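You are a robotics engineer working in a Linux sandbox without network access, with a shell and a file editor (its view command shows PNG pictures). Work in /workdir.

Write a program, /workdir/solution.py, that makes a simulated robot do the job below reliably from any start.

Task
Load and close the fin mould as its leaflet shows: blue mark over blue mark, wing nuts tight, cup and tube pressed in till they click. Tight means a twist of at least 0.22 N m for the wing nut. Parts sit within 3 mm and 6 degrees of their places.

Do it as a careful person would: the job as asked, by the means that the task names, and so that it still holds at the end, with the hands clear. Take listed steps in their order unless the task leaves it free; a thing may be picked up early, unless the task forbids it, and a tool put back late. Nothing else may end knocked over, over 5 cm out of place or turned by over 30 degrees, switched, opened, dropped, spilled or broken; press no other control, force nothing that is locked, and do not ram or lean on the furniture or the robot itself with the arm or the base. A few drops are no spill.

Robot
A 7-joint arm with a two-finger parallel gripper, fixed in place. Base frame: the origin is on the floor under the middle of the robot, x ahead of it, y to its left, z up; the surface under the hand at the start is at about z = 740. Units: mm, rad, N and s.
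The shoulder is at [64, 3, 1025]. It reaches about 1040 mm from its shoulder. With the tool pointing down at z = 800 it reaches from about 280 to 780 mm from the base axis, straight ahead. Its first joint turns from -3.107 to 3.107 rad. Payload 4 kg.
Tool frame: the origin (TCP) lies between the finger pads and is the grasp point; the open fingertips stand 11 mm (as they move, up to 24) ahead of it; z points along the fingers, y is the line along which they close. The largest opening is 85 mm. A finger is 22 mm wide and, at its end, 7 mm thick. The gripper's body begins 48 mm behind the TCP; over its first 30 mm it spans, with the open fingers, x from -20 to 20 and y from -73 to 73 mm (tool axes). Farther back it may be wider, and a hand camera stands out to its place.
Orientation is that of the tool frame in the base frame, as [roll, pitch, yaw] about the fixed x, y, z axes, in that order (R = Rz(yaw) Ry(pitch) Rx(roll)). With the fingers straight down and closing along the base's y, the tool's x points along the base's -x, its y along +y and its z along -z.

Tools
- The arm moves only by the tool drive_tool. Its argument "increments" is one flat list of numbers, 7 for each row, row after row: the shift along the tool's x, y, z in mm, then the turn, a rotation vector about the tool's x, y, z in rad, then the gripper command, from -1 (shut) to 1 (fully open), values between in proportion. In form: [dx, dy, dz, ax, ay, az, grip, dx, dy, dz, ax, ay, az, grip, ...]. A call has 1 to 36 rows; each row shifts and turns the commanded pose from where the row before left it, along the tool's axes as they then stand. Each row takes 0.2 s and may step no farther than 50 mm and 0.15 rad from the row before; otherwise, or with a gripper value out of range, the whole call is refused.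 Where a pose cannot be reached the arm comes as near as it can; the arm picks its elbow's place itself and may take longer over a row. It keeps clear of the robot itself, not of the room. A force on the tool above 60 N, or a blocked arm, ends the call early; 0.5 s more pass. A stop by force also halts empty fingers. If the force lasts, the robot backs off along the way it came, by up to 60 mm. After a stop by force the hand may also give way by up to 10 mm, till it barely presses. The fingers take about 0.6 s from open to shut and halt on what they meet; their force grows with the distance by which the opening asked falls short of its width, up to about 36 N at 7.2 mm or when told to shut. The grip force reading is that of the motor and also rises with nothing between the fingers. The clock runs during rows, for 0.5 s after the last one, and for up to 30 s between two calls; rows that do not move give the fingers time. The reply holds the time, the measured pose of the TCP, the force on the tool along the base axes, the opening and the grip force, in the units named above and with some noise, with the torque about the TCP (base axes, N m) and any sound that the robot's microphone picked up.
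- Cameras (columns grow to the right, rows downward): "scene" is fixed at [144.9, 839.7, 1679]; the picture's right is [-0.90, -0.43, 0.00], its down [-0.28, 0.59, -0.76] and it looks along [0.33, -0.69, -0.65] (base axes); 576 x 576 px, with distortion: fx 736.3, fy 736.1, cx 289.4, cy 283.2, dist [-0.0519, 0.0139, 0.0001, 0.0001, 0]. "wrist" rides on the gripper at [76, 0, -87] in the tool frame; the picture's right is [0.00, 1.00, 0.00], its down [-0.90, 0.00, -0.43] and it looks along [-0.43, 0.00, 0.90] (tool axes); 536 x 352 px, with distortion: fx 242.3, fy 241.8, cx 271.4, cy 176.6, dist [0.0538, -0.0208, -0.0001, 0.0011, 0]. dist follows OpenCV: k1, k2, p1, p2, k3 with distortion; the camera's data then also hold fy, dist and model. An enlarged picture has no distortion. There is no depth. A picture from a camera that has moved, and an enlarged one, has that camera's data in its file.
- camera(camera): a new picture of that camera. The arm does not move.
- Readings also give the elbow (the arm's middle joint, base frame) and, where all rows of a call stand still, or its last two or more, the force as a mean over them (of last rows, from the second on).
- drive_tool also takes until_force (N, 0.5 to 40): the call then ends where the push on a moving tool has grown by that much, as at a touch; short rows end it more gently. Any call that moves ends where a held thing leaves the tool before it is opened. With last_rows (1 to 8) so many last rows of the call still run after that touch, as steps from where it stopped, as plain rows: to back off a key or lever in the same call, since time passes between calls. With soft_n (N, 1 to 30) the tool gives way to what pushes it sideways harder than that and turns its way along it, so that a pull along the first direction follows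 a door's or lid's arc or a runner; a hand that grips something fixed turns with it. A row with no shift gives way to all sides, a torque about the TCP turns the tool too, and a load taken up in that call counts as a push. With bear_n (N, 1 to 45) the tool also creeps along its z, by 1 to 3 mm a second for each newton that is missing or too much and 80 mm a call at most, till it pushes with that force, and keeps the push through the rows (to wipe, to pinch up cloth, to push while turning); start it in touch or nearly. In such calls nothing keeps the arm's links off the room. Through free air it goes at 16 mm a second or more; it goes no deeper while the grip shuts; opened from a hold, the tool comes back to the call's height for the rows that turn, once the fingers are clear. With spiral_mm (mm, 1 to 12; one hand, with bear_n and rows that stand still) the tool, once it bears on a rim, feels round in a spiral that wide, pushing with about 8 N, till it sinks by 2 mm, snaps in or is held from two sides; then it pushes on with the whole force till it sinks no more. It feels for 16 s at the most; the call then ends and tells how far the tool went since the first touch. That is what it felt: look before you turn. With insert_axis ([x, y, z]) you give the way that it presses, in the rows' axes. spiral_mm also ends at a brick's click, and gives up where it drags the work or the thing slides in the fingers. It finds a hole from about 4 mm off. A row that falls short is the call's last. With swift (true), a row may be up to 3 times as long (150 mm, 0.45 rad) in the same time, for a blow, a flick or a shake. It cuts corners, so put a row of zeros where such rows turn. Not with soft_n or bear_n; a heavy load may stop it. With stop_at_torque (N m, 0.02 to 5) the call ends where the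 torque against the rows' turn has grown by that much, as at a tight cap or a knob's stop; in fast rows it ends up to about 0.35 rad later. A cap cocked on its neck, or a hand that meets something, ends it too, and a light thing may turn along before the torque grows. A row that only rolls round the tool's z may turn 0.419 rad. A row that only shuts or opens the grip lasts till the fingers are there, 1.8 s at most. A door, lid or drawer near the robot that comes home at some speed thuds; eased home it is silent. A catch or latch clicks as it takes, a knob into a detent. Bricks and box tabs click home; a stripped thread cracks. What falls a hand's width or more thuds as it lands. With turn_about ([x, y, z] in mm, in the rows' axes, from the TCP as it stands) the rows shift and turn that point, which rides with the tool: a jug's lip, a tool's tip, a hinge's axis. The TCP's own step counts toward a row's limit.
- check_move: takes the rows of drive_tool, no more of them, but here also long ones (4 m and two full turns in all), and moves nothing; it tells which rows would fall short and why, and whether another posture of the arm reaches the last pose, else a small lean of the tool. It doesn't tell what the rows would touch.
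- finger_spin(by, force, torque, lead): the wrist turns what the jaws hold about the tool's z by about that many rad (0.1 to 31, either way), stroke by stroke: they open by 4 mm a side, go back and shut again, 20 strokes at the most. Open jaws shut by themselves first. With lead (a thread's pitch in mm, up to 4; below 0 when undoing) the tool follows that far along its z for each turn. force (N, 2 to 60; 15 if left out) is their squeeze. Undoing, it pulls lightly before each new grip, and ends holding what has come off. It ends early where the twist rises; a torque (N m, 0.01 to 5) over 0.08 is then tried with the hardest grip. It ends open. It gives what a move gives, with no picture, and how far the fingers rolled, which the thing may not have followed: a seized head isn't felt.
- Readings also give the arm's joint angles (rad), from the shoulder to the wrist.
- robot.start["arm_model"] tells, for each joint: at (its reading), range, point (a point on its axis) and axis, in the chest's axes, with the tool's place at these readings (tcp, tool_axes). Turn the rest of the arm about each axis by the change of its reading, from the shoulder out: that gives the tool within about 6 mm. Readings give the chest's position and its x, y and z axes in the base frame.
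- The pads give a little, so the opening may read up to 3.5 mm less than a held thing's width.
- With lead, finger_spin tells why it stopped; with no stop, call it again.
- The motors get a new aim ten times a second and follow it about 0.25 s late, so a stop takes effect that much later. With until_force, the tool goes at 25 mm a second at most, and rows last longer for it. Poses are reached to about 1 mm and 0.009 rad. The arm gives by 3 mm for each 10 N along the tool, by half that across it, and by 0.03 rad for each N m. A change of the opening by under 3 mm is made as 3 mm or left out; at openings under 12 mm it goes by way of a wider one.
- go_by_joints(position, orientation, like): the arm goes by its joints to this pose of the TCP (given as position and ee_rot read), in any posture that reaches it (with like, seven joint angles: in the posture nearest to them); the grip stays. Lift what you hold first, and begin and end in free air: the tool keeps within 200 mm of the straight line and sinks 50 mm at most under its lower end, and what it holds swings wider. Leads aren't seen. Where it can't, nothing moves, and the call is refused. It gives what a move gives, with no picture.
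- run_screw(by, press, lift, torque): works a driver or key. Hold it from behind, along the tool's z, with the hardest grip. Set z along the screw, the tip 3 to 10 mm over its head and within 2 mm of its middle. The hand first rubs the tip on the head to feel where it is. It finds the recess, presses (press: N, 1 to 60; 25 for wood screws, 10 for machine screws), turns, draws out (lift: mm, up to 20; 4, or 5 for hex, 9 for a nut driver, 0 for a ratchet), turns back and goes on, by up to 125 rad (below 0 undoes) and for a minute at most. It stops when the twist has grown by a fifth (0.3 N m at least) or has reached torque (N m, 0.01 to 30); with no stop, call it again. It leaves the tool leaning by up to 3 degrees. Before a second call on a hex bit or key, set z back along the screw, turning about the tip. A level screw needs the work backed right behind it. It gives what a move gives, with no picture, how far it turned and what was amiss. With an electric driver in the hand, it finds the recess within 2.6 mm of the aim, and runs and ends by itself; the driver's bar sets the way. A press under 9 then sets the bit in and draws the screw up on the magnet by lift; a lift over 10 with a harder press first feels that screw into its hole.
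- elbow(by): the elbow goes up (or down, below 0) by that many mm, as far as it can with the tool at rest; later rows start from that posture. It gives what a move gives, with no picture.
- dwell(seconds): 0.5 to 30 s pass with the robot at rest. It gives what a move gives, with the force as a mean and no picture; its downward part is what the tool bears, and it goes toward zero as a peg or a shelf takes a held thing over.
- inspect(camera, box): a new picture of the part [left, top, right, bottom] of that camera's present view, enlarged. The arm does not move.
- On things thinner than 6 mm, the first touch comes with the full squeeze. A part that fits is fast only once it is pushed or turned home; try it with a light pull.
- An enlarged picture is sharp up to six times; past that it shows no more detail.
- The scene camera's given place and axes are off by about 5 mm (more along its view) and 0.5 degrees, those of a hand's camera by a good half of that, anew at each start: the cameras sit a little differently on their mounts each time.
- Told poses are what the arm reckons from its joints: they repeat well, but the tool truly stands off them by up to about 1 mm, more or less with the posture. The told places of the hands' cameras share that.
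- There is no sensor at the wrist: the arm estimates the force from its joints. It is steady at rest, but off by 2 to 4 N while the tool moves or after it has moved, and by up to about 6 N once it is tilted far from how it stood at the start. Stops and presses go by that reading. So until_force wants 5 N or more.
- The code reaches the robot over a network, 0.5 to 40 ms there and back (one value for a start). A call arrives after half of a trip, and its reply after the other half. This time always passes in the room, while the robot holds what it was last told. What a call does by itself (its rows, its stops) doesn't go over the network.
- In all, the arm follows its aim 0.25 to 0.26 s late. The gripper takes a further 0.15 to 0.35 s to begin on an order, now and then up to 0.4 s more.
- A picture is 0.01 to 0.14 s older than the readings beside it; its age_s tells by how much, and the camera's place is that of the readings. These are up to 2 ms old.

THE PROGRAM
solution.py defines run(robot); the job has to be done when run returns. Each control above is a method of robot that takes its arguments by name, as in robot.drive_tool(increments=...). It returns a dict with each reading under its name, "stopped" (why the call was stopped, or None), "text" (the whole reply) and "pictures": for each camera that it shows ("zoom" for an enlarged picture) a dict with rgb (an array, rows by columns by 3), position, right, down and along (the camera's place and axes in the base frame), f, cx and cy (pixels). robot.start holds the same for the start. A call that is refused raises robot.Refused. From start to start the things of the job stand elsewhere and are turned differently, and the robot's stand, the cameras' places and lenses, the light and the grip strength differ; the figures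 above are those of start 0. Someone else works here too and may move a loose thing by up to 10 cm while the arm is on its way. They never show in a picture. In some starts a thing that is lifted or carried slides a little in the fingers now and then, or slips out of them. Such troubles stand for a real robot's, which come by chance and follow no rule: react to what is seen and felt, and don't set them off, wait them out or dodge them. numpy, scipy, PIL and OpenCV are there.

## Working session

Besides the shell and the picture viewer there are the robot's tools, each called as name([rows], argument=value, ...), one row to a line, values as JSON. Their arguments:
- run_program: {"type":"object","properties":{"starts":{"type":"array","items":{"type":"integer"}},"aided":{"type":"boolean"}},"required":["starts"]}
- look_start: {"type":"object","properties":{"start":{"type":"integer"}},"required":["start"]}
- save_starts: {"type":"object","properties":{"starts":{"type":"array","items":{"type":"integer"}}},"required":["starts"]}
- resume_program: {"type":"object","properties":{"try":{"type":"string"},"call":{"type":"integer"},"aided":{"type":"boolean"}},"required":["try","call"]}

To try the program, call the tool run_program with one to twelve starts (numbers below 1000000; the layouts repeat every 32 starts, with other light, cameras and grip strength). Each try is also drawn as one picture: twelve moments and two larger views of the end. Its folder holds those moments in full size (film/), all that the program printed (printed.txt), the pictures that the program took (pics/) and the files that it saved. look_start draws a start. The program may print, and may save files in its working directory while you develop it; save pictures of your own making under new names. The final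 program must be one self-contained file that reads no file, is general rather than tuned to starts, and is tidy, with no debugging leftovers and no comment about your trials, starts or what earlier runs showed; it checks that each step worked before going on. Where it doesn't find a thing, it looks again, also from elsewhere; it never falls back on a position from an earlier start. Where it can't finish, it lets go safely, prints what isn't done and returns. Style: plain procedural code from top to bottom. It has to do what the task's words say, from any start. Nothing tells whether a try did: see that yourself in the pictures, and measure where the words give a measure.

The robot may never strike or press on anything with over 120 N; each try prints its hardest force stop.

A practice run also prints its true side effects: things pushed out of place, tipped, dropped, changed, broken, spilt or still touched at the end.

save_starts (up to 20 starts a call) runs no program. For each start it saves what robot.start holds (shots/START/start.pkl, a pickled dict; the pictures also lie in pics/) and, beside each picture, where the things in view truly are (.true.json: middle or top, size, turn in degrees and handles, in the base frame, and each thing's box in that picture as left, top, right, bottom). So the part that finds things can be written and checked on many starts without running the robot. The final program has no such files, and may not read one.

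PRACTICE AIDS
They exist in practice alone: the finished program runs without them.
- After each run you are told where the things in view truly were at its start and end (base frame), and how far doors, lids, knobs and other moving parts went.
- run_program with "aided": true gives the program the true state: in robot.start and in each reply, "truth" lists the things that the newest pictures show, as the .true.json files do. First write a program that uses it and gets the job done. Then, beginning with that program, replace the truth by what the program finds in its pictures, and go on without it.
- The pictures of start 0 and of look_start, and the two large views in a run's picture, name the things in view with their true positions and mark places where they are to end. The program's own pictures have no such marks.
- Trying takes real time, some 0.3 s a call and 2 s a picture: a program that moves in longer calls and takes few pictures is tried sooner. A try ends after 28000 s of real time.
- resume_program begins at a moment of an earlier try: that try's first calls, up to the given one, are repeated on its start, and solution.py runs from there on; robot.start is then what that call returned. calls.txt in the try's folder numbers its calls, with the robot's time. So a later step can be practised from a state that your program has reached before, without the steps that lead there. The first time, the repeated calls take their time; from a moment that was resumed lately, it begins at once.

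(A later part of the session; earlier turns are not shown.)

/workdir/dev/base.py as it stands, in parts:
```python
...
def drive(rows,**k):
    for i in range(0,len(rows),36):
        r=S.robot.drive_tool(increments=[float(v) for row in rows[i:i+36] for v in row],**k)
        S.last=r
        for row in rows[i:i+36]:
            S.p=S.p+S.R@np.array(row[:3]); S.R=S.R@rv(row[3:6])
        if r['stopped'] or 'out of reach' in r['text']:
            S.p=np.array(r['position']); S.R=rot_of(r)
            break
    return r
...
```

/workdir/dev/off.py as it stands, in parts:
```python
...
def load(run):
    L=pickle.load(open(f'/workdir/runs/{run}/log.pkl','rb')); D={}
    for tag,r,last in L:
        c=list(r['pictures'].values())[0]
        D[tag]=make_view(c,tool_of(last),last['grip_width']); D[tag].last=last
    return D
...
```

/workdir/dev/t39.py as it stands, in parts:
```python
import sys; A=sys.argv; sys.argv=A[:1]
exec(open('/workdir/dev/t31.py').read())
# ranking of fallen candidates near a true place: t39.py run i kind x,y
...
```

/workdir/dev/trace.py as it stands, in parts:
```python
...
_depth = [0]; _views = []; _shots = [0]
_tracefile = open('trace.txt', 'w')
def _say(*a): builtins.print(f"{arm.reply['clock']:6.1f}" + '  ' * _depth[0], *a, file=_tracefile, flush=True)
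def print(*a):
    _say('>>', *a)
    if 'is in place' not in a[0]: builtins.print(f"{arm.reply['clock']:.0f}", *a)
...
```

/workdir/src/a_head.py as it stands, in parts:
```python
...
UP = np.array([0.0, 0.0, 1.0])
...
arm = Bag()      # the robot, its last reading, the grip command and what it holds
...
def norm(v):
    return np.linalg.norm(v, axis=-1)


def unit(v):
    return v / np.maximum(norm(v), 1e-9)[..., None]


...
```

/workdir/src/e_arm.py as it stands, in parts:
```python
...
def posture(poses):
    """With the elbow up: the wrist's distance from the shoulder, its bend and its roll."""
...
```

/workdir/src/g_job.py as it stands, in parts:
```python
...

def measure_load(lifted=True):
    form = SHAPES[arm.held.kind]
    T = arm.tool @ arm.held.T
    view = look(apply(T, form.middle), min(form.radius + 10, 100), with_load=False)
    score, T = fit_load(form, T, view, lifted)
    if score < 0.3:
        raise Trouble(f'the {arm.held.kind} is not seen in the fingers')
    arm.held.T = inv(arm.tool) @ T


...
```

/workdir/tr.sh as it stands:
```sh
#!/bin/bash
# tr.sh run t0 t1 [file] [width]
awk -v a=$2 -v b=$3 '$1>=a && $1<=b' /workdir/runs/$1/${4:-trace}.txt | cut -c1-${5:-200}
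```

```bash
cd /workdir && cat > dev/t40.py <<'EOF'
import sys; A=sys.argv; sys.argv=A[:1]
exec(open('/workdir/dev/t31.py').read())
print(arm.shoulder,arm.upper,arm.fore,arm.hand)
def side(T):
    forward=T[:3,2]; line=T[:3,3]-arm.hand*forward-arm.shoulder; stretch,way=norm(line),unit(line)
    c=np.clip((arm.fore**2+stretch**2-arm.upper**2)/(2*arm.fore*stretch),-1,1); left=unit(np.cross(UP,way))
    fore=c*way-np.sqrt(1-c*c)*np.cross(way,left); hinge=np.cross(fore,forward)
    return np.arctan2(hinge@np.cross(fore,left),hinge@left)
for f in sorted(glob.glob('/workdir/runs/01[5-9]*/log.pkl')+glob.glob('/workdir/runs/02*/log.pkl')):
    run=f.split('/')[-2]; L=pickle.load(open(f,'rb')); tr=open(f.replace('log.pkl','trace.txt')).read().splitlines()
    bad=[float(l.split()[0]) for l in tr if 'out of reach' in l and 'joint' in l]
    last=None
    for d in L:
        T=d['tool']
        if 'joints' not in d or -T[2,2]>.9 or not(d['tag'].endswith('/take') or d['tag'].endswith('measure_load') and 'take' not in d['tag']): continue
        key=(d['tag'].split('/')[-2:][0],round(T[0,3]/20),round(T[1,3]/20))
        if key==last: continue
        last=key
        s,b,r=posture(T); q=np.array(d['joints'])
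        flag='BAD' if any(0<t-d['clock']<22 for t in bad) and d['tag'].endswith('/take') else ''
        if flag or abs(side(T))>1.3 or b<.55: print(f"{run:12}{d['clock']:6.0f} {d['tag'][-14:]:15} r{norm(T[:2,3]):.0f} t{np.degrees(np.arccos(-T[2,2])):.0f} str{s:.0f} bend{b:.2f} side{side(T):5.2f} roll{r:5.2f} q3,5,6,7 {q[[2,4,5,6]].round(1)} {flag}")
EOF
python3 dev/t40.py
```

```text
[  59.8   -0.1 1024.9] 420.78990006890615 314.4197671902961 309.50093699373514
015_start0     653 m/measure_load  r495 t45 str274 bend0.72 side-2.09 roll 0.13 q3,5,6,7 [ 1.4  1.  -0.6  1.1] 
015_start0     656 m/measure_load  r498 t44 str278 bend0.70 side-2.07 roll 0.17 q3,5,6,7 [ 1.4  1.  -0.6  1.1] 
015_start0     663 m/measure_load  r497 t44 str279 bend0.70 side-2.06 roll 0.18 q3,5,6,7 [ 1.4  1.  -0.6  1.1] 
015_start18    671 m/measure_load  r623 t44 str407 bend0.60 side-1.71 roll-2.51 q3,5,6,7 [ 0.9  0.8 -0.  -1.8] 
015_start6     759 m/measure_load  r503 t45 str273 bend0.72 side-2.18 roll 0.10 q3,5,6,7 [ 1.4  0.9 -0.7  1.2] 
015_start9     178 fetch/take      r507 t30 str314 bend0.23 side-2.44 roll 0.44 q3,5,6,7 [ 0.6  0.7 -0.2  2.1] BAD
015_start9     666 fetch/take      r715 t46 str438 bend0.39 side 2.81 roll-0.22 q3,5,6,7 [ 0.5 -2.4  0.6 -0.8] 
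017_start0     689 m/measure_load  r495 t45 str274 bend0.74 side-2.09 roll 0.13 q3,5,6,7 [ 1.4  1.  -0.6  1.1] 
018_start18    725 m/measure_load  r625 t45 str404 bend0.60 side-1.76 roll-2.53 q3,5,6,7 [-0.1  1.8  0.7 -2.5] 
018_start9     205 fetch/take      r508 t30 str314 bend0.22 side-2.48 roll 0.40 q3,5,6,7 [ 0.6  0.7 -0.2  2.1] BAD
018_start9     260 n/measure_load  r509 t30 str309 bend0.32 side-2.63 roll 0.23 q3,5,6,7 [ 0.6  0.6 -0.4  2.1] 
018_start9     578 fetch/take      r526 t45 str691 bend1.97 side 0.09 roll-0.13 q3,5,6,7 [ 0.1 -0.2  2.  -0.1] BAD
018_start9    1073 fetch/take      r715 t45 str438 bend0.37 side 2.97 roll-0.05 q3,5,6,7 [-0.8 -0.7 -0.6 -1.9] 
020_start12    845 fetch/take      r675 t45 str457 bend0.60 side-1.62 roll-2.37 q3,5,6,7 [ 0.9 -0.5  0.1 -0.6] 
020_start12   1013 fetch/take      r621 t37 str453 bend0.59 side-1.34 roll 0.85 q3,5,6,7 [0.6 0.6 0.2 1.5] 
020_start15    660 fetch/take      r444 t45 str257 bend0.81 side 1.96 roll 0.11 q3,5,6,7 [-1.2 -0.8 -0.5 -0.9] 
020_start16   1066 fetch/take      r626 t46 str440 bend0.71 side-1.63 roll 0.54 q3,5,6,7 [0.8 1.  0.1 0.9] BAD
020_start16   1096 n/measure_load  r622 t46 str435 bend0.70 side-1.67 roll 0.48 q3,5,6,7 [ 1.   2.1 -0.1 -0.2] 
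020_start16   1167 fetch/take      r624 t45 str438 bend0.68 side-1.63 roll 0.55 q3,5,6,7 [0.6 1.4 0.3 0.6] 
021_start10    212 fetch/take      r487 t45 str317 bend0.77 side 1.85 roll-0.07 q3,5,6,7 [-0.3 -1.9  0.6  0. ] 
021_start5     151 fetch/take      r608 t60 str372 bend0.99 side 2.00 roll-0.12 q3,5,6,7 [-0.4 -2.   0.7  0. ] 
022_start11    819 fetch/take      r550 t46 str281 bend0.81 side 2.82 roll 0.01 q3,5,6,7 [ 0.6 -2.5  1.  -0.5] BAD
022_start11    839 n/measure_load  r549 t45 str283 bend0.87 side 2.82 roll 0.03 q3,5,6,7 [ 1.2 -2.4  1.5 -1. ] 
022_start11    900 fetch/take      r550 t46 str282 bend0.80 side 2.81 roll 0.00 q3,5,6,7 [ 0.6 -2.5  1.  -0.5] BAD
022_start11    924 n/measure_load  r550 t46 str281 bend0.89 side 2.91 roll 0.09 q3,5,6,7 [ 0.8 -2.5  1.1 -0.6] 
022_start11    980 fetch/take      r548 t45 str279 bend0.80 side 2.84 roll 0.00 q3,5,6,7 [ 0.6 -2.5  1.  -0.5] BAD
022_start11    999 n/measure_load  r547 t45 str285 bend0.85 side 2.77 roll-0.03 q3,5,6,7 [ 1.2 -2.3  1.5 -1. ] 
022_start14    315 fetch/take      r463 t43 str292 bend0.74 side 1.79 roll 0.06 q3,5,6,7 [-0.3 -1.8  0.6  0.1] 
022_start14   1208 fetch/take      r624 t44 str478 bend0.76 side-1.30 roll 0.73 q3,5,6,7 [0.5 0.9 0.5 1. ] BAD
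022_start14   1236 n/measure_load  r620 t44 str475 bend0.77 side-1.33 roll 0.69 q3,5,6,7 [ 1.2  2.2 -0.5 -0.6] 
022_start14   1312 fetch/take      r621 t44 str477 bend0.77 side-1.30 roll 0.72 q3,5,6,7 [0.5 0.9 0.5 1. ] BAD
022_start14   1335 n/measure_load  r619 t43 str474 bend0.76 side-1.32 roll 0.69 q3,5,6,7 [ 1.2  2.2 -0.5 -0.6] 
022_start15    718 fetch/take      r444 t45 str257 bend0.81 side 1.96 roll 0.10 q3,5,6,7 [-1.2 -0.8 -0.4 -1. ] 
022_start3     974 fetch/take      r470 t30 str312 bend0.42 side 1.57 roll-0.67 q3,5,6,7 [ 0.4 -1.6  0.6 -0.7] 
022_start3    1149 fetch/take      r534 t45 str553 bend1.23 side-0.73 roll 0.62 q3,5,6,7 [0.  0.7 1.2 0.6] BAD
022_start7     818 fetch/take      r496 t37 str271 bend0.54 side 2.47 roll 1.44 q3,5,6,7 [-1.1 -0.7 -0.6 -0.1] 
```

```bash
cd /workdir && F="aim|measure_load|fit_mould|survey|unwind|find_in"; S='s/out of reach, approached as far as the arm can//; s/\(1 is at the shoulder\)//; s/take\(.*\) -> /take -> /'; ./tr.sh 022_start11 260 500 trace 330 | grep -v -E "$F" | sed -E "$S" | cut -c1-170; echo;  ./tr.sh 022_start14 259 540 trace 330 | grep -v -E "$F" | sed -E "$S" | cut -c1-170; echo;  ./tr.sh 022_start16 76 245 trace 330 | grep -v -E "$F|borne" | sed -E "$S" | cut -c1-170
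```

```text
 260.6 DROP nut 12 31 [442.3,-46.8,831.9 h26 t0.2] [([391.0, -52.0, 751.0], 180), ([668.0, -189.0, 751.0], 0)]
 260.6 >> At the nut: the nut was dropped
 303.3     recheck(nut[390.2,-51.5,759.3 h-71 t55.7],..,6,3) -> None q0.44 n108 #28
 303.3   borne_out(nut[390.2,-51.5,759.3 h-71 t55.7]) -> True 
 314.1 recheck(nut[391.8,-51.2,762.3 h-71 t50.8],..,6,3) -> None q0.44 n102 #31
 314.1 plan_move(nut[392.0,-51.3,763.6 h-82 t50.3],..,True,0) -> way(c102.08 w42 o56 pick[374.6,-54.5,774.1 h8 t6.7] place[420.8,292.4,766.6 h8 t6.7]) VIA
 323.6   lower(14,6) -> True [384.0,-51.1,793.9 h-30 t0.3] F[1.5, -1.7, -1.1] Tz0.14 w0.0 q[0.5 0.5 0.2]
 327.6 drag(nut[392.0,-51.3,763.6 h-82 t50.3]) -> None [404.7,-31.3,813.7 h-30 t0.2] F[0.4, -1.8, 0.4] Tz0.02 w0.0 q[0.5 0.6 0.1]
 327.6 >> At the nut: the nut cannot be gripped where it is
 356.0   borne_out(nut[380.5,-37.3,740.4 h100 t0.0]) -> True 
 374.2 plan_move(nut[668.1,-188.7,740.0 h-72 t0.0],..,True,4) -> way(c2.27 w15 o29 pick[668.1,-188.7,769.1 h-72 t0.0] place[490.0,235.0,769.1 h0 t0.0]) VIA
 381.9   recheck(nut[668.1,-188.7,740.0 h-72 t0.0],..,6) -> None q0.70 n153 #35
 385.7   lower(34.79,7,5) -> False [668.4,-187.7,768.5 h-71 t0.1] F[1.0, -1.9, 0.1] Tz0.12 w29.2 q[ 0.4  1.1 -0.7]
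 391.6 take -> None [668.5,-187.9,791.7 h-72 t0.4] F[-0.1, -1.5, -2.8] Tz0.07 w15.2 q[ 0.4  1.1 -0.7]
 400.4   lower(12,6) -> False [490.3,234.8,768.9 h0 t0.4] F[-1.4, -2.5, 4.4] Tz0.13 w15.2 q[ 0.1  0.7 -0.4]
 403.3 put_down([490.0,235.0,740.0 h0 t0.0]) -> None 
 403.3 plan_move(nut[380.5,-37.3,740.4 h100 t0.0],..,True,-1) -> way(c3.01 w15 o29 pick[380.1,-35.1,770.0 h-80 t7.5] place[607.7,220.0,769.6 h-0 t7.5]) VIA
 408.4     recheck FAILED q0.19 n147 #38
 408.4 >> At the nut: the nut is not where it was
 455.3     recheck(nut[396.9,-29.7,750.2 h-21 t62.6],..,6,3) -> None q0.72 n101 #40
 455.3   borne_out(nut[396.9,-29.7,750.2 h-21 t62.6]) -> True 
 462.8 recheck(nut[397.1,-30.0,751.7 h-21 t62.6],..,6,3) -> None q0.68 n102 #43
 462.8 plan_move(nut[397.3,-29.9,752.3 h-21 t62.4],..,True,0) -> NOWAY 
 474.0   lower(14,6) -> True [394.1,-38.7,785.9 h45 t0.3] F[-0.3, -0.6, -0.2] Tz0.11 w0.0 q[0.2 0.4 1.1]
 477.8 drag(nut[397.3,-29.9,752.3 h-21 t62.4]) -> None [405.4,-11.4,812.3 h45 t0.3] F[-0.7, -0.8, -1.5] Tz0.13 w0.0 q[0.2 0.5 1. ]
 477.8 >> At the nut: the nut cannot be gripped where it is

 259.8 DROP nut 6 21 [497.6,5.2,842.0 h69 t0.1] [([496.0, -209.0, 751.0], 0), ([470.0, -81.0, 751.0], 180)]
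 259.8 >> At the nut: the nut was dropped
 298.5     recheck(nut[469.1,-81.0,760.9 h-50 t48.1],..,6,3) -> None q0.43 n103 #30
 298.5   borne_out(nut[469.1,-81.0,760.9 h-50 t48.1]) -> True 
 307.4 recheck(nut[469.2,-80.8,761.9 h-21 t42.9],..,6,3) -> None q0.42 n106 #33
 307.4 plan_move(nut[469.6,-80.9,762.6 h-54 t39.9],..,True,0) -> way(c7.15 w42 o56 pick[454.4,-91.5,768.0 h-139 t43.2] place[544.9,303.9,762.8 h-60 t63.1]) VIA
 315.1     recheck FAILED q0.11 n151 #34
 315.1 >> At the nut: the nut is not where it was
 364.5     recheck(nut[469.5,-80.6,761.7 h-126 t43.3],..,6,3) -> None q0.50 n91 #36
 364.5   borne_out(nut[469.5,-80.6,761.7 h-126 t43.3]) -> True 
 368.7 plan_move(nut[495.4,-208.7,740.0 h1 t0.0],..,True,4) -> way(c2.25 w15 o29 pick[495.4,-208.7,769.1 h1 t0.0] place[550.0,295.0,769.1 h0 t0.0]) VIA
 377.3   recheck(nut[495.4,-208.7,740.0 h1 t0.0],..,6) -> None q0.66 n156 #39
 380.3   lower(34.79,7,5) -> False [495.2,-209.6,769.1 h1 t0.1] F[-2.1, 0.2, 1.6] Tz0.12 w29.2 q[0.2 0.7 0.6]
 382.6 take -> None [495.6,-209.2,793.0 h1 t0.1] F[0.5, 1.6, -0.8] Tz-0.05 w15.2 q[0.2 0.7 0.6]
 394.2   lower(12,6) -> False [549.9,294.3,768.9 h1 t0.5] F[-1.8, 0.1, 4.8] Tz-0.05 w15.2 q[ 0.2  0.9 -0.4]
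 396.9 put_down([550.0,295.0,740.0 h0 t0.0]) -> None 
 402.3 recheck(nut[469.0,-81.8,762.5 h-143 t37.1],..,6,3) -> None q0.53 n93 #42
 402.3 plan_move(nut[469.4,-81.5,762.2 h-120 t30.9],..,True,-1) -> way(c102.81 w42 o56 pick[469.5,-82.4,768.6 h-30 t6.5] place[451.1,356.4,767.6 h30 t6.5]) VIA
 411.7   lower(14,6) -> True [465.5,-77.6,785.7 h-15 t0.2] F[-1.3, 0.9, 1.1] Tz0.03 w0.0 q[0.2 0.6 0.2]
 415.6 drag(nut[469.4,-81.5,762.2 h-120 t30.9]) -> None [495.3,-71.8,813.7 h-15 t0.2] F[1.2, 2.1, -2.5] Tz-0.03 w0.0 q[0.3 0.7 0.1]
 415.6 >> At the nut: the nut cannot be gripped where it is
 457.2     recheck(nut[497.0,-74.7,763.7 h31 t42.8],..,6,3) -> None q0.40 n94 #44
 457.2   borne_out(nut[497.0,-74.7,763.7 h31 t42.8]) -> True 
 465.8 recheck(nut[497.6,-75.2,761.7 h2 t39.4],..,6,3) -> None q0.41 n97 #47
 465.8 plan_move(nut[497.1,-75.5,761.9 h3 t34.1],..,True,0) -> way(c101.23 w42 o56 pick[497.4,-85.0,767.9 h93 t3.5] place[444.9,351.5,764.9 h93 t3.5]) VIA
 475.8   lower(14,6) -> False [498.1,-82.0,785.6 h60 t0.4] F[-0.4, 0.1, 7.0] Tz0.07 w0.0 q[0.1 0.6 1.3]
 479.9 drag(nut[497.1,-75.5,761.9 h3 t34.1]) -> None [527.8,-81.8,800.7 h60 t0.3] F[-0.5, 1.6, -0.7] Tz0.01 w0.0 q[0.1 0.7 1.3]
 479.9 >> At the nut: the nut cannot be gripped where it is
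 520.7     recheck(nut[508.1,-75.8,753.6 h-115 t62.4],..,6,3) -> None q0.61 n132 #49
 520.7   borne_out(nut[508.1,-75.8,753.6 h-115 t62.4]) -> True 
 520.7 >> GIVING UP ON nut
 520.7 >> The nut is in place.
 523.9 recheck(nut[507.9,-76.4,752.0 h-116 t62.0],..,6,3) -> None q0.67 n135 #50
 523.9 plan_move(nut[507.7,-76.1,752.1 h-116 t61.8],..,True,0) -> NOWAY 
 533.3   lower(14,6) -> True [500.4,-72.1,785.4 h75 t0.2] F[-0.6, 1.4, 1.9] Tz0.13 w0.0 q[0.  0.6 1.5]
 537.4 drag(nut[507.7,-76.1,752.1 h-116 t61.8]) -> None [524.8,-88.8,811.5 h75 t0.2] F[0.6, 1.2, -1.7] Tz0.03 w0.0 q[0.  0.7 1.5]
 537.4 >> At the nut: the nut cannot be gripped where it is

  76.7 DROP core 11 23 [565.0,38.1,835.3 h40 t0.3] [([550.0, -9.0, 756.0], 14)]
  76.7 >> At the core: the core was dropped
 112.6     recheck(core[594.5,9.3,750.6 h-160 t14.0],..,6,3) -> None q0.86 n133 #4
 119.8 recheck(core[594.7,9.8,749.4 h-160 t15.7],..,6,3) -> None q0.86 n133 #7
 119.8 plan_move(core[594.7,9.6,749.4 h-160 t15.0],..,False,0) -> NOWAY 
 133.1   lower(14,6) -> True [549.9,-9.1,789.8 h15 t0.2] F[0.3, -0.2, 0.3] Tz0.11 w0.0 q[0.1 0.7 0.4]
 137.0 drag(core[594.7,9.6,749.4 h-160 t15.0]) -> None [534.1,-33.9,813.1 h15 t0.4] F[0.5, -0.2, -0.6] Tz0.08 w0.0 q[0.1 0.7 0.4]
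 137.0 >> At the core: the core cannot be gripped where it is
 172.3 recheck(core[594.7,9.7,749.4 h-160 t14.2],..,6,3) -> None q0.88 n126 #11
 172.3 plan_move(core[594.4,9.8,749.5 h-160 t14.6],..,False,4) -> NOWAY 
 185.9   lower(14,6) -> True [549.4,-8.4,791.5 h60 t0.5] F[0.7, -0.7, 1.1] Tz0.0 w0.0 q[-0.   0.7  1.1]
 190.0 drag(core[594.4,9.8,749.5 h-160 t14.6]) -> None [532.5,-33.0,815.5 h60 t0.5] F[0.0, 0.0, -0.5] Tz0.06 w0.0 q[-0.   0.7  1.1]
 190.0 >> At the core: the core cannot be gripped where it is
 223.1 recheck(core[594.7,9.4,749.3 h-160 t14.2],..,6,3) -> None q0.87 n126 #15
 223.1 plan_move(core[594.9,9.5,748.7 h-160 t13.5],..,False,0) -> NOWAY 
 237.2   lower(14,6) -> True [550.2,-8.6,791.4 h60 t0.3] F[0.5, 1.4, 1.5] Tz0.19 w0.0 q[0.  0.7 1.1]
 241.1 drag(core[594.9,9.5,748.7 h-160 t13.5]) -> None [533.5,-33.7,815.6 h60 t0.2] F[-0.1, 0.3, 0.3] Tz0.0 w0.0 q[0.  0.8 1.2]
 241.1 >> At the core: the core cannot be gripped where it is
```

```bash
cd /workdir && F="fit_mould|survey|unwind|borne"; S='s/out of reach, approached as far as the arm can//; s/\(1 is at the shoulder\)//; s/take\(.*\) -> /take -> /; s/-> None//'; ./tr.sh 022_start7 965 1008 trace 330 | grep -v -E "$F" | sed -E "$S" | cut -c1-160; echo;  ./tr.sh 022_start14 1060 1097 trace 330 | grep -v -E "$F" | sed -E "$S" | cut -c1-160; echo;  ./tr.sh 022_start16 1225 1275 trace 330 | grep -v -E "$F" | sed -E "$S" | cut -c1-160; echo; ./tr.sh 022_start3 195 245 trace 330 | grep -v -E "survey|unwind|borne" | sed -E "$S" | cut -c1-160
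```

```text
 965.9 take  [577.7,48.1,821.2 h65 t0.2] F[0.6, -0.4, 0.3] Tz-0.01 w12.8 q[0.  0.9 1.1]
 969.7   measure_load()  [-0.26 -0.12 53.41] z[-0.01 -0.   -1.  ] x[ 1.   -0.   -0.01] w12.8 q0.58 n40 #78
 971.6   measure_load()  [-0.76 -0.13 54.14] z[-0.01 -0.   -1.  ] x[ 1.   -0.   -0.01] w12.8 q0.51 n40 #80
 975.5 aim(tube,0,0)  
 976.9   lower(11.46,6) -> True [477.1,196.5,844.6 h81 t0.6] F[2.8, -1.5, 0.5] Tz0.25 w12.8 q[-0.   0.8  1. ]
 978.2   lower(8.06,12) -> True [477.2,196.4,844.6 h81 t0.5] F[2.3, -1.1, 0.6] Tz0.21 w12.8 q[-0.   0.8  1. ]
 979.5   lower(9.56,22) -> False [477.4,196.5,844.4 h81 t0.4] F[-2.2, -3.5, 19.7] Tz0.24 w12.8 q[-0.   0.8  1. ]
 979.5 sink(tube) -> False left 6.3
 980.8   measure_load()  [-1.32 -0.09 54.88] z[-0.01 -0.   -1.  ] x[ 1.   -0.   -0.01] w12.8 q0.54 n40 #82
 982.7   measure_load()  [-1.78 -0.1  55.62] z[-0.02 -0.   -1.  ] x[ 1.   -0.   -0.02] w12.8 q0.56 n42 #84
 986.6 aim(tube,0,0)  
 988.3   lower(12.11,6) -> True [476.9,197.5,844.5 h81 t0.8] F[0.9, 0.2, 1.6] Tz0.1 w12.8 q[-0.   0.8  0.9]
 989.7   lower(6.51,12) -> True [477.0,197.5,844.5 h81 t0.8] F[0.6, 0.2, 1.5] Tz0.09 w12.8 q[-0.   0.8  0.9]
 990.8   lower(8.01,22) -> False [477.1,197.5,844.5 h81 t0.8] F[-3.1, -2.1, 17.4] Tz0.11 w12.8 q[-0.   0.8  0.9]
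 990.8 sink(tube) -> False left 4.9
 992.1   measure_load()  [-2.13 -0.14 56.37] z[-0.02 -0.   -1.  ] x[ 1.   -0.   -0.02] w12.8 q0.56 n42 #86
 994.1   measure_load()  [-2.34 -0.14 57.11] z[-0.02 -0.   -1.  ] x[ 1.   -0.   -0.02] w12.8 q0.59 n44 #88
 998.0 aim(tube,1.50,0)  
 999.7   lower(12.06,6) -> True [477.2,197.5,844.6 h81 t1.3] F[1.8, 0.9, 1.8] Tz0.22 w12.8 q[-0.   0.8  0.9]
1000.6   lower(5.16,12) -> False [477.3,197.5,844.6 h81 t1.3] F[-0.6, -0.4, 11.3] Tz0.23 w12.8 q[-0.   0.8  0.9]
1000.6 sink(tube) -> True left 3.6
1007.2 find_in_seat(tube)  q0.12 n69 #91
1007.2 >> At the tube: the tube is not in its seat

1061.5 find_in_seat(tube)  q-0.02 n69 #90
1061.5 plan_move(tube[585.7,-139.8,750.0 h32 t0.0],..,False,0) -> way(c0.17 w13 o27 pick[585.7,-139.8,802.6 h-58 t0.0] place[529.2,20.7,836.6 h-93 t0.0]) 
1066.8   recheck(tube[585.7,-139.8,750.0 h-58 t0.0],..,6)  q0.73 n69 #91
1072.9   lower(40.06,7,5) -> False [581.0,-137.8,801.8 h-59 t0.3] F[-0.6, 0.9, 0.7] Tz-0.03 w26.8 q[ 0.5  0.9 -0.4]
1077.8   measure_load()  [-0.51  0.6  52.89] z[ 0.01 -0.   -1.  ] x[1.   0.   0.01] w12.8 q0.34 n39 #92
1079.2 take  [581.6,-138.6,831.0 h-58 t0.5] F[-0.9, 0.8, -1.3] Tz0.03 w12.8 q[ 0.5  1.  -0.4]
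1082.4   measure_load()  [ 1.37  0.47 52.14] z[-0.03 -0.   -1.  ] x[ 1.    0.   -0.03] w12.8 q0.49 n40 #93
1084.4   measure_load()  [ 1.73  0.38 51.39] z[-0.03 -0.   -1.  ] x[ 1.    0.   -0.03] w12.8 q0.54 n40 #95
1088.3 aim(tube,0,0)  
1090.0   lower(11.68,6) -> True [529.7,20.5,837.1 h-93 t1.8] F[-0.9, 1.4, -1.7] Tz0.02 w12.8 q[ 0.7  0.9 -1.2]
1090.0 sink(tube) -> True left 1.7
1096.2 find_in_seat(tube)  q0.14 n73 #98
1096.2 >> At the tube: the tube is not in its seat

1225.6 recheck(tube[522.6,232.3,746.4 h43 t90.0],..,6,3)  q0.70 n80 #92
1225.6 plan_move(tube[522.5,231.8,747.1 h42 t88.6],..,False,-1) -> way(c2.32 w13 o27 pick[488.7,268.9,766.8 h132 t46.4] place[571.1,60.6,833.6 h75 t45.0]) 
1229.6   recheck(tube[522.5,231.8,747.1 h-48 t88.6],..,1.50)  q0.83 n69 #93
1232.2   lower(21.38,7,5) -> False [489.7,268.7,767.4 h132 t44.7] F[-0.9, 2.1, -1.1] Tz0.08 w27.6 q[0.2 0.9 0.7]
1234.2   measure_load()  [-20.4    0.37  50.07] z[ 0.71 -0.   -0.71] x[0.71 0.   0.71] w12.7 q0.64 n42 #94
1235.2 take  [488.7,268.3,777.7 h132 t44.7] F[-1.1, 2.5, -2.0] Tz-0.02 w12.7 q[0.2 1.  0.7]
1247.2   measure_load()  [-17.9    0.38  50.69] z[ 0.61 -0.   -0.79] x[0.79 0.   0.61] w12.5 q0.77 n40 #95
1248.8   measure_load()  [-17.92   0.38  50.67] z[ 0.61 -0.   -0.79] x[0.79 0.   0.61] w12.5 q0.77 n40 #97
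1252.8 aim(tube,0,0)  
1254.2   lower(12.19,6) -> True [571.3,64.3,842.8 h75 t37.5] F[-0.9, -0.9, -0.1] Tz0.2 w12.5 q[-0.5  0.7  1.9]
1255.6   lower(9.29,12) -> True [571.4,64.1,842.7 h75 t37.7] F[-0.6, -0.8, -0.2] Tz0.22 w12.5 q[-0.5  0.7  1.9]
1256.9   lower(10.74,22) -> False [571.7,64.2,842.5 h76 t38.2] F[-4.4, -3.2, 20.4] Tz0.28 w12.5 q[-0.5  0.7  1.9]
1256.9 sink(tube) -> False left 7.6
1258.3   measure_load()  [-17.86   0.48  50.72] z[ 0.61 -0.   -0.79] x[0.79 0.   0.61] w12.5 q0.78 n40 #99
1260.3   measure_load()  [-17.85   0.5   50.72] z[ 0.61 -0.   -0.79] x[0.79 0.   0.61] w12.5 q0.77 n40 #101
1264.3 aim(tube,0,0)  
1265.8   lower(12.40,6) -> True [572.1,63.8,842.5 h76 t37.5] F[0.4, 0.4, 0.3] Tz0.28 w12.5 q[-0.5  0.7  1.9]
1267.0   lower(9.00,12) -> True [572.1,63.7,842.5 h76 t37.7] F[0.7, 0.1, -0.2] Tz0.31 w12.5 q[-0.5  0.7  1.9]
1268.3   lower(10.55,22) -> False [572.4,63.9,842.3 h75 t38.0] F[-4.1, -1.9, 19.8] Tz0.35 w12.5 q[-0.5  0.7  1.9]
1268.3 sink(tube) -> False left 7.3
1269.7   measure_load()  [-17.78   0.48  50.77] z[ 0.61 -0.   -0.79] x[0.79 0.   0.61] w12.5 q0.78 n40 #103
1271.7   measure_load()  [-17.78   0.48  50.77] z[ 0.61 -0.   -0.79] x[0.79 0.   0.61] w12.5 q0.78 n40 #105

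 198.0 recheck(top[381.0,173.1,758.9 h-119 t19.4],..,6,3)  q0.88 n431 #20
 198.0 plan_move(top[381.3,172.9,758.7 h-119 t19.6],..,False,0) -> way(c0.48 w18 o32 pick[367.0,180.5,804.3 h58 t20.9] place[491.3,71.5,822.4 h89 t7.5]) 
 200.5   recheck(top[381.3,172.9,758.7 h-119 t19.6],..,1.50)  q0.84 n259 #21
 203.8   lower(43.59,7,5) -> False [366.6,179.5,803.4 h58 t20.9] F[-0.8, 1.3, -0.5] Tz-0.07 w32.0 q[ 0.4  0.5 -0. ]
 208.5   measure_load()  [ 6.56 -0.38 47.95] z[-0.13 -0.01 -0.99] x[-0.99  0.    0.13] w17.9 q0.87 n205 #22
 209.9 take  [366.8,180.9,835.6 h58 t20.5] F[0.4, 0.2, -6.6] Tz-0.26 w17.9 q[ 0.4  0.6 -0. ]
 212.4 fit_mould(..) -> True [491.6,71.5,740.0 h-91 t0.0] q0.85 n130 #23
 214.4   measure_load()  [ 6.53 -0.48 48.06] z[-0.13 -0.01 -0.99] x[-0.99 -0.    0.13] w17.9 q0.88 n206 #24
 218.5 aim(top,0,0)  
 221.0   lower(29.71,6) -> False [492.3,71.3,822.8 h89 t7.4] F[-0.7, 1.0, -3.6] Tz0.11 w17.9 q[0.1 0.7 1.3]
 221.0 sink(top) -> True left 0.3
 226.5   fit_mould(..,..) -> True [491.0,71.3,740.0 h-91 t0.0] q0.79 n292 #25
 226.5 find_in_seat(top) -> [491.7,72.2,775.0 h-91 t1.0] dz 1.0 proud 2.1 q0.86 n388 #26
 236.0   lower(15.52,14,2) -> True [490.7,72.3,846.2 h75 t0.1] F[-1.6, 1.5, 1.5] Tz0.05 w0.0 q[0.1 0.8 1.2]
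 237.3 press(top,[491.7,72.2,775.0 h-91 t1.0],14)  [491.1,72.0,871.9 h75 t0.0] F[-0.9, -0.9, 0.4] Tz-0.11 w0.0 q[0.1 0.8 1.2]
 240.1   fit_mould(..,..) -> True [491.5,71.7,740.0 h-91 t0.0] q0.78 n294 #27
 240.1 find_in_seat(top) -> [492.3,72.5,775.4 h-91 t1.4] dz 1.4 proud 2.9 q0.86 n392 #28
```

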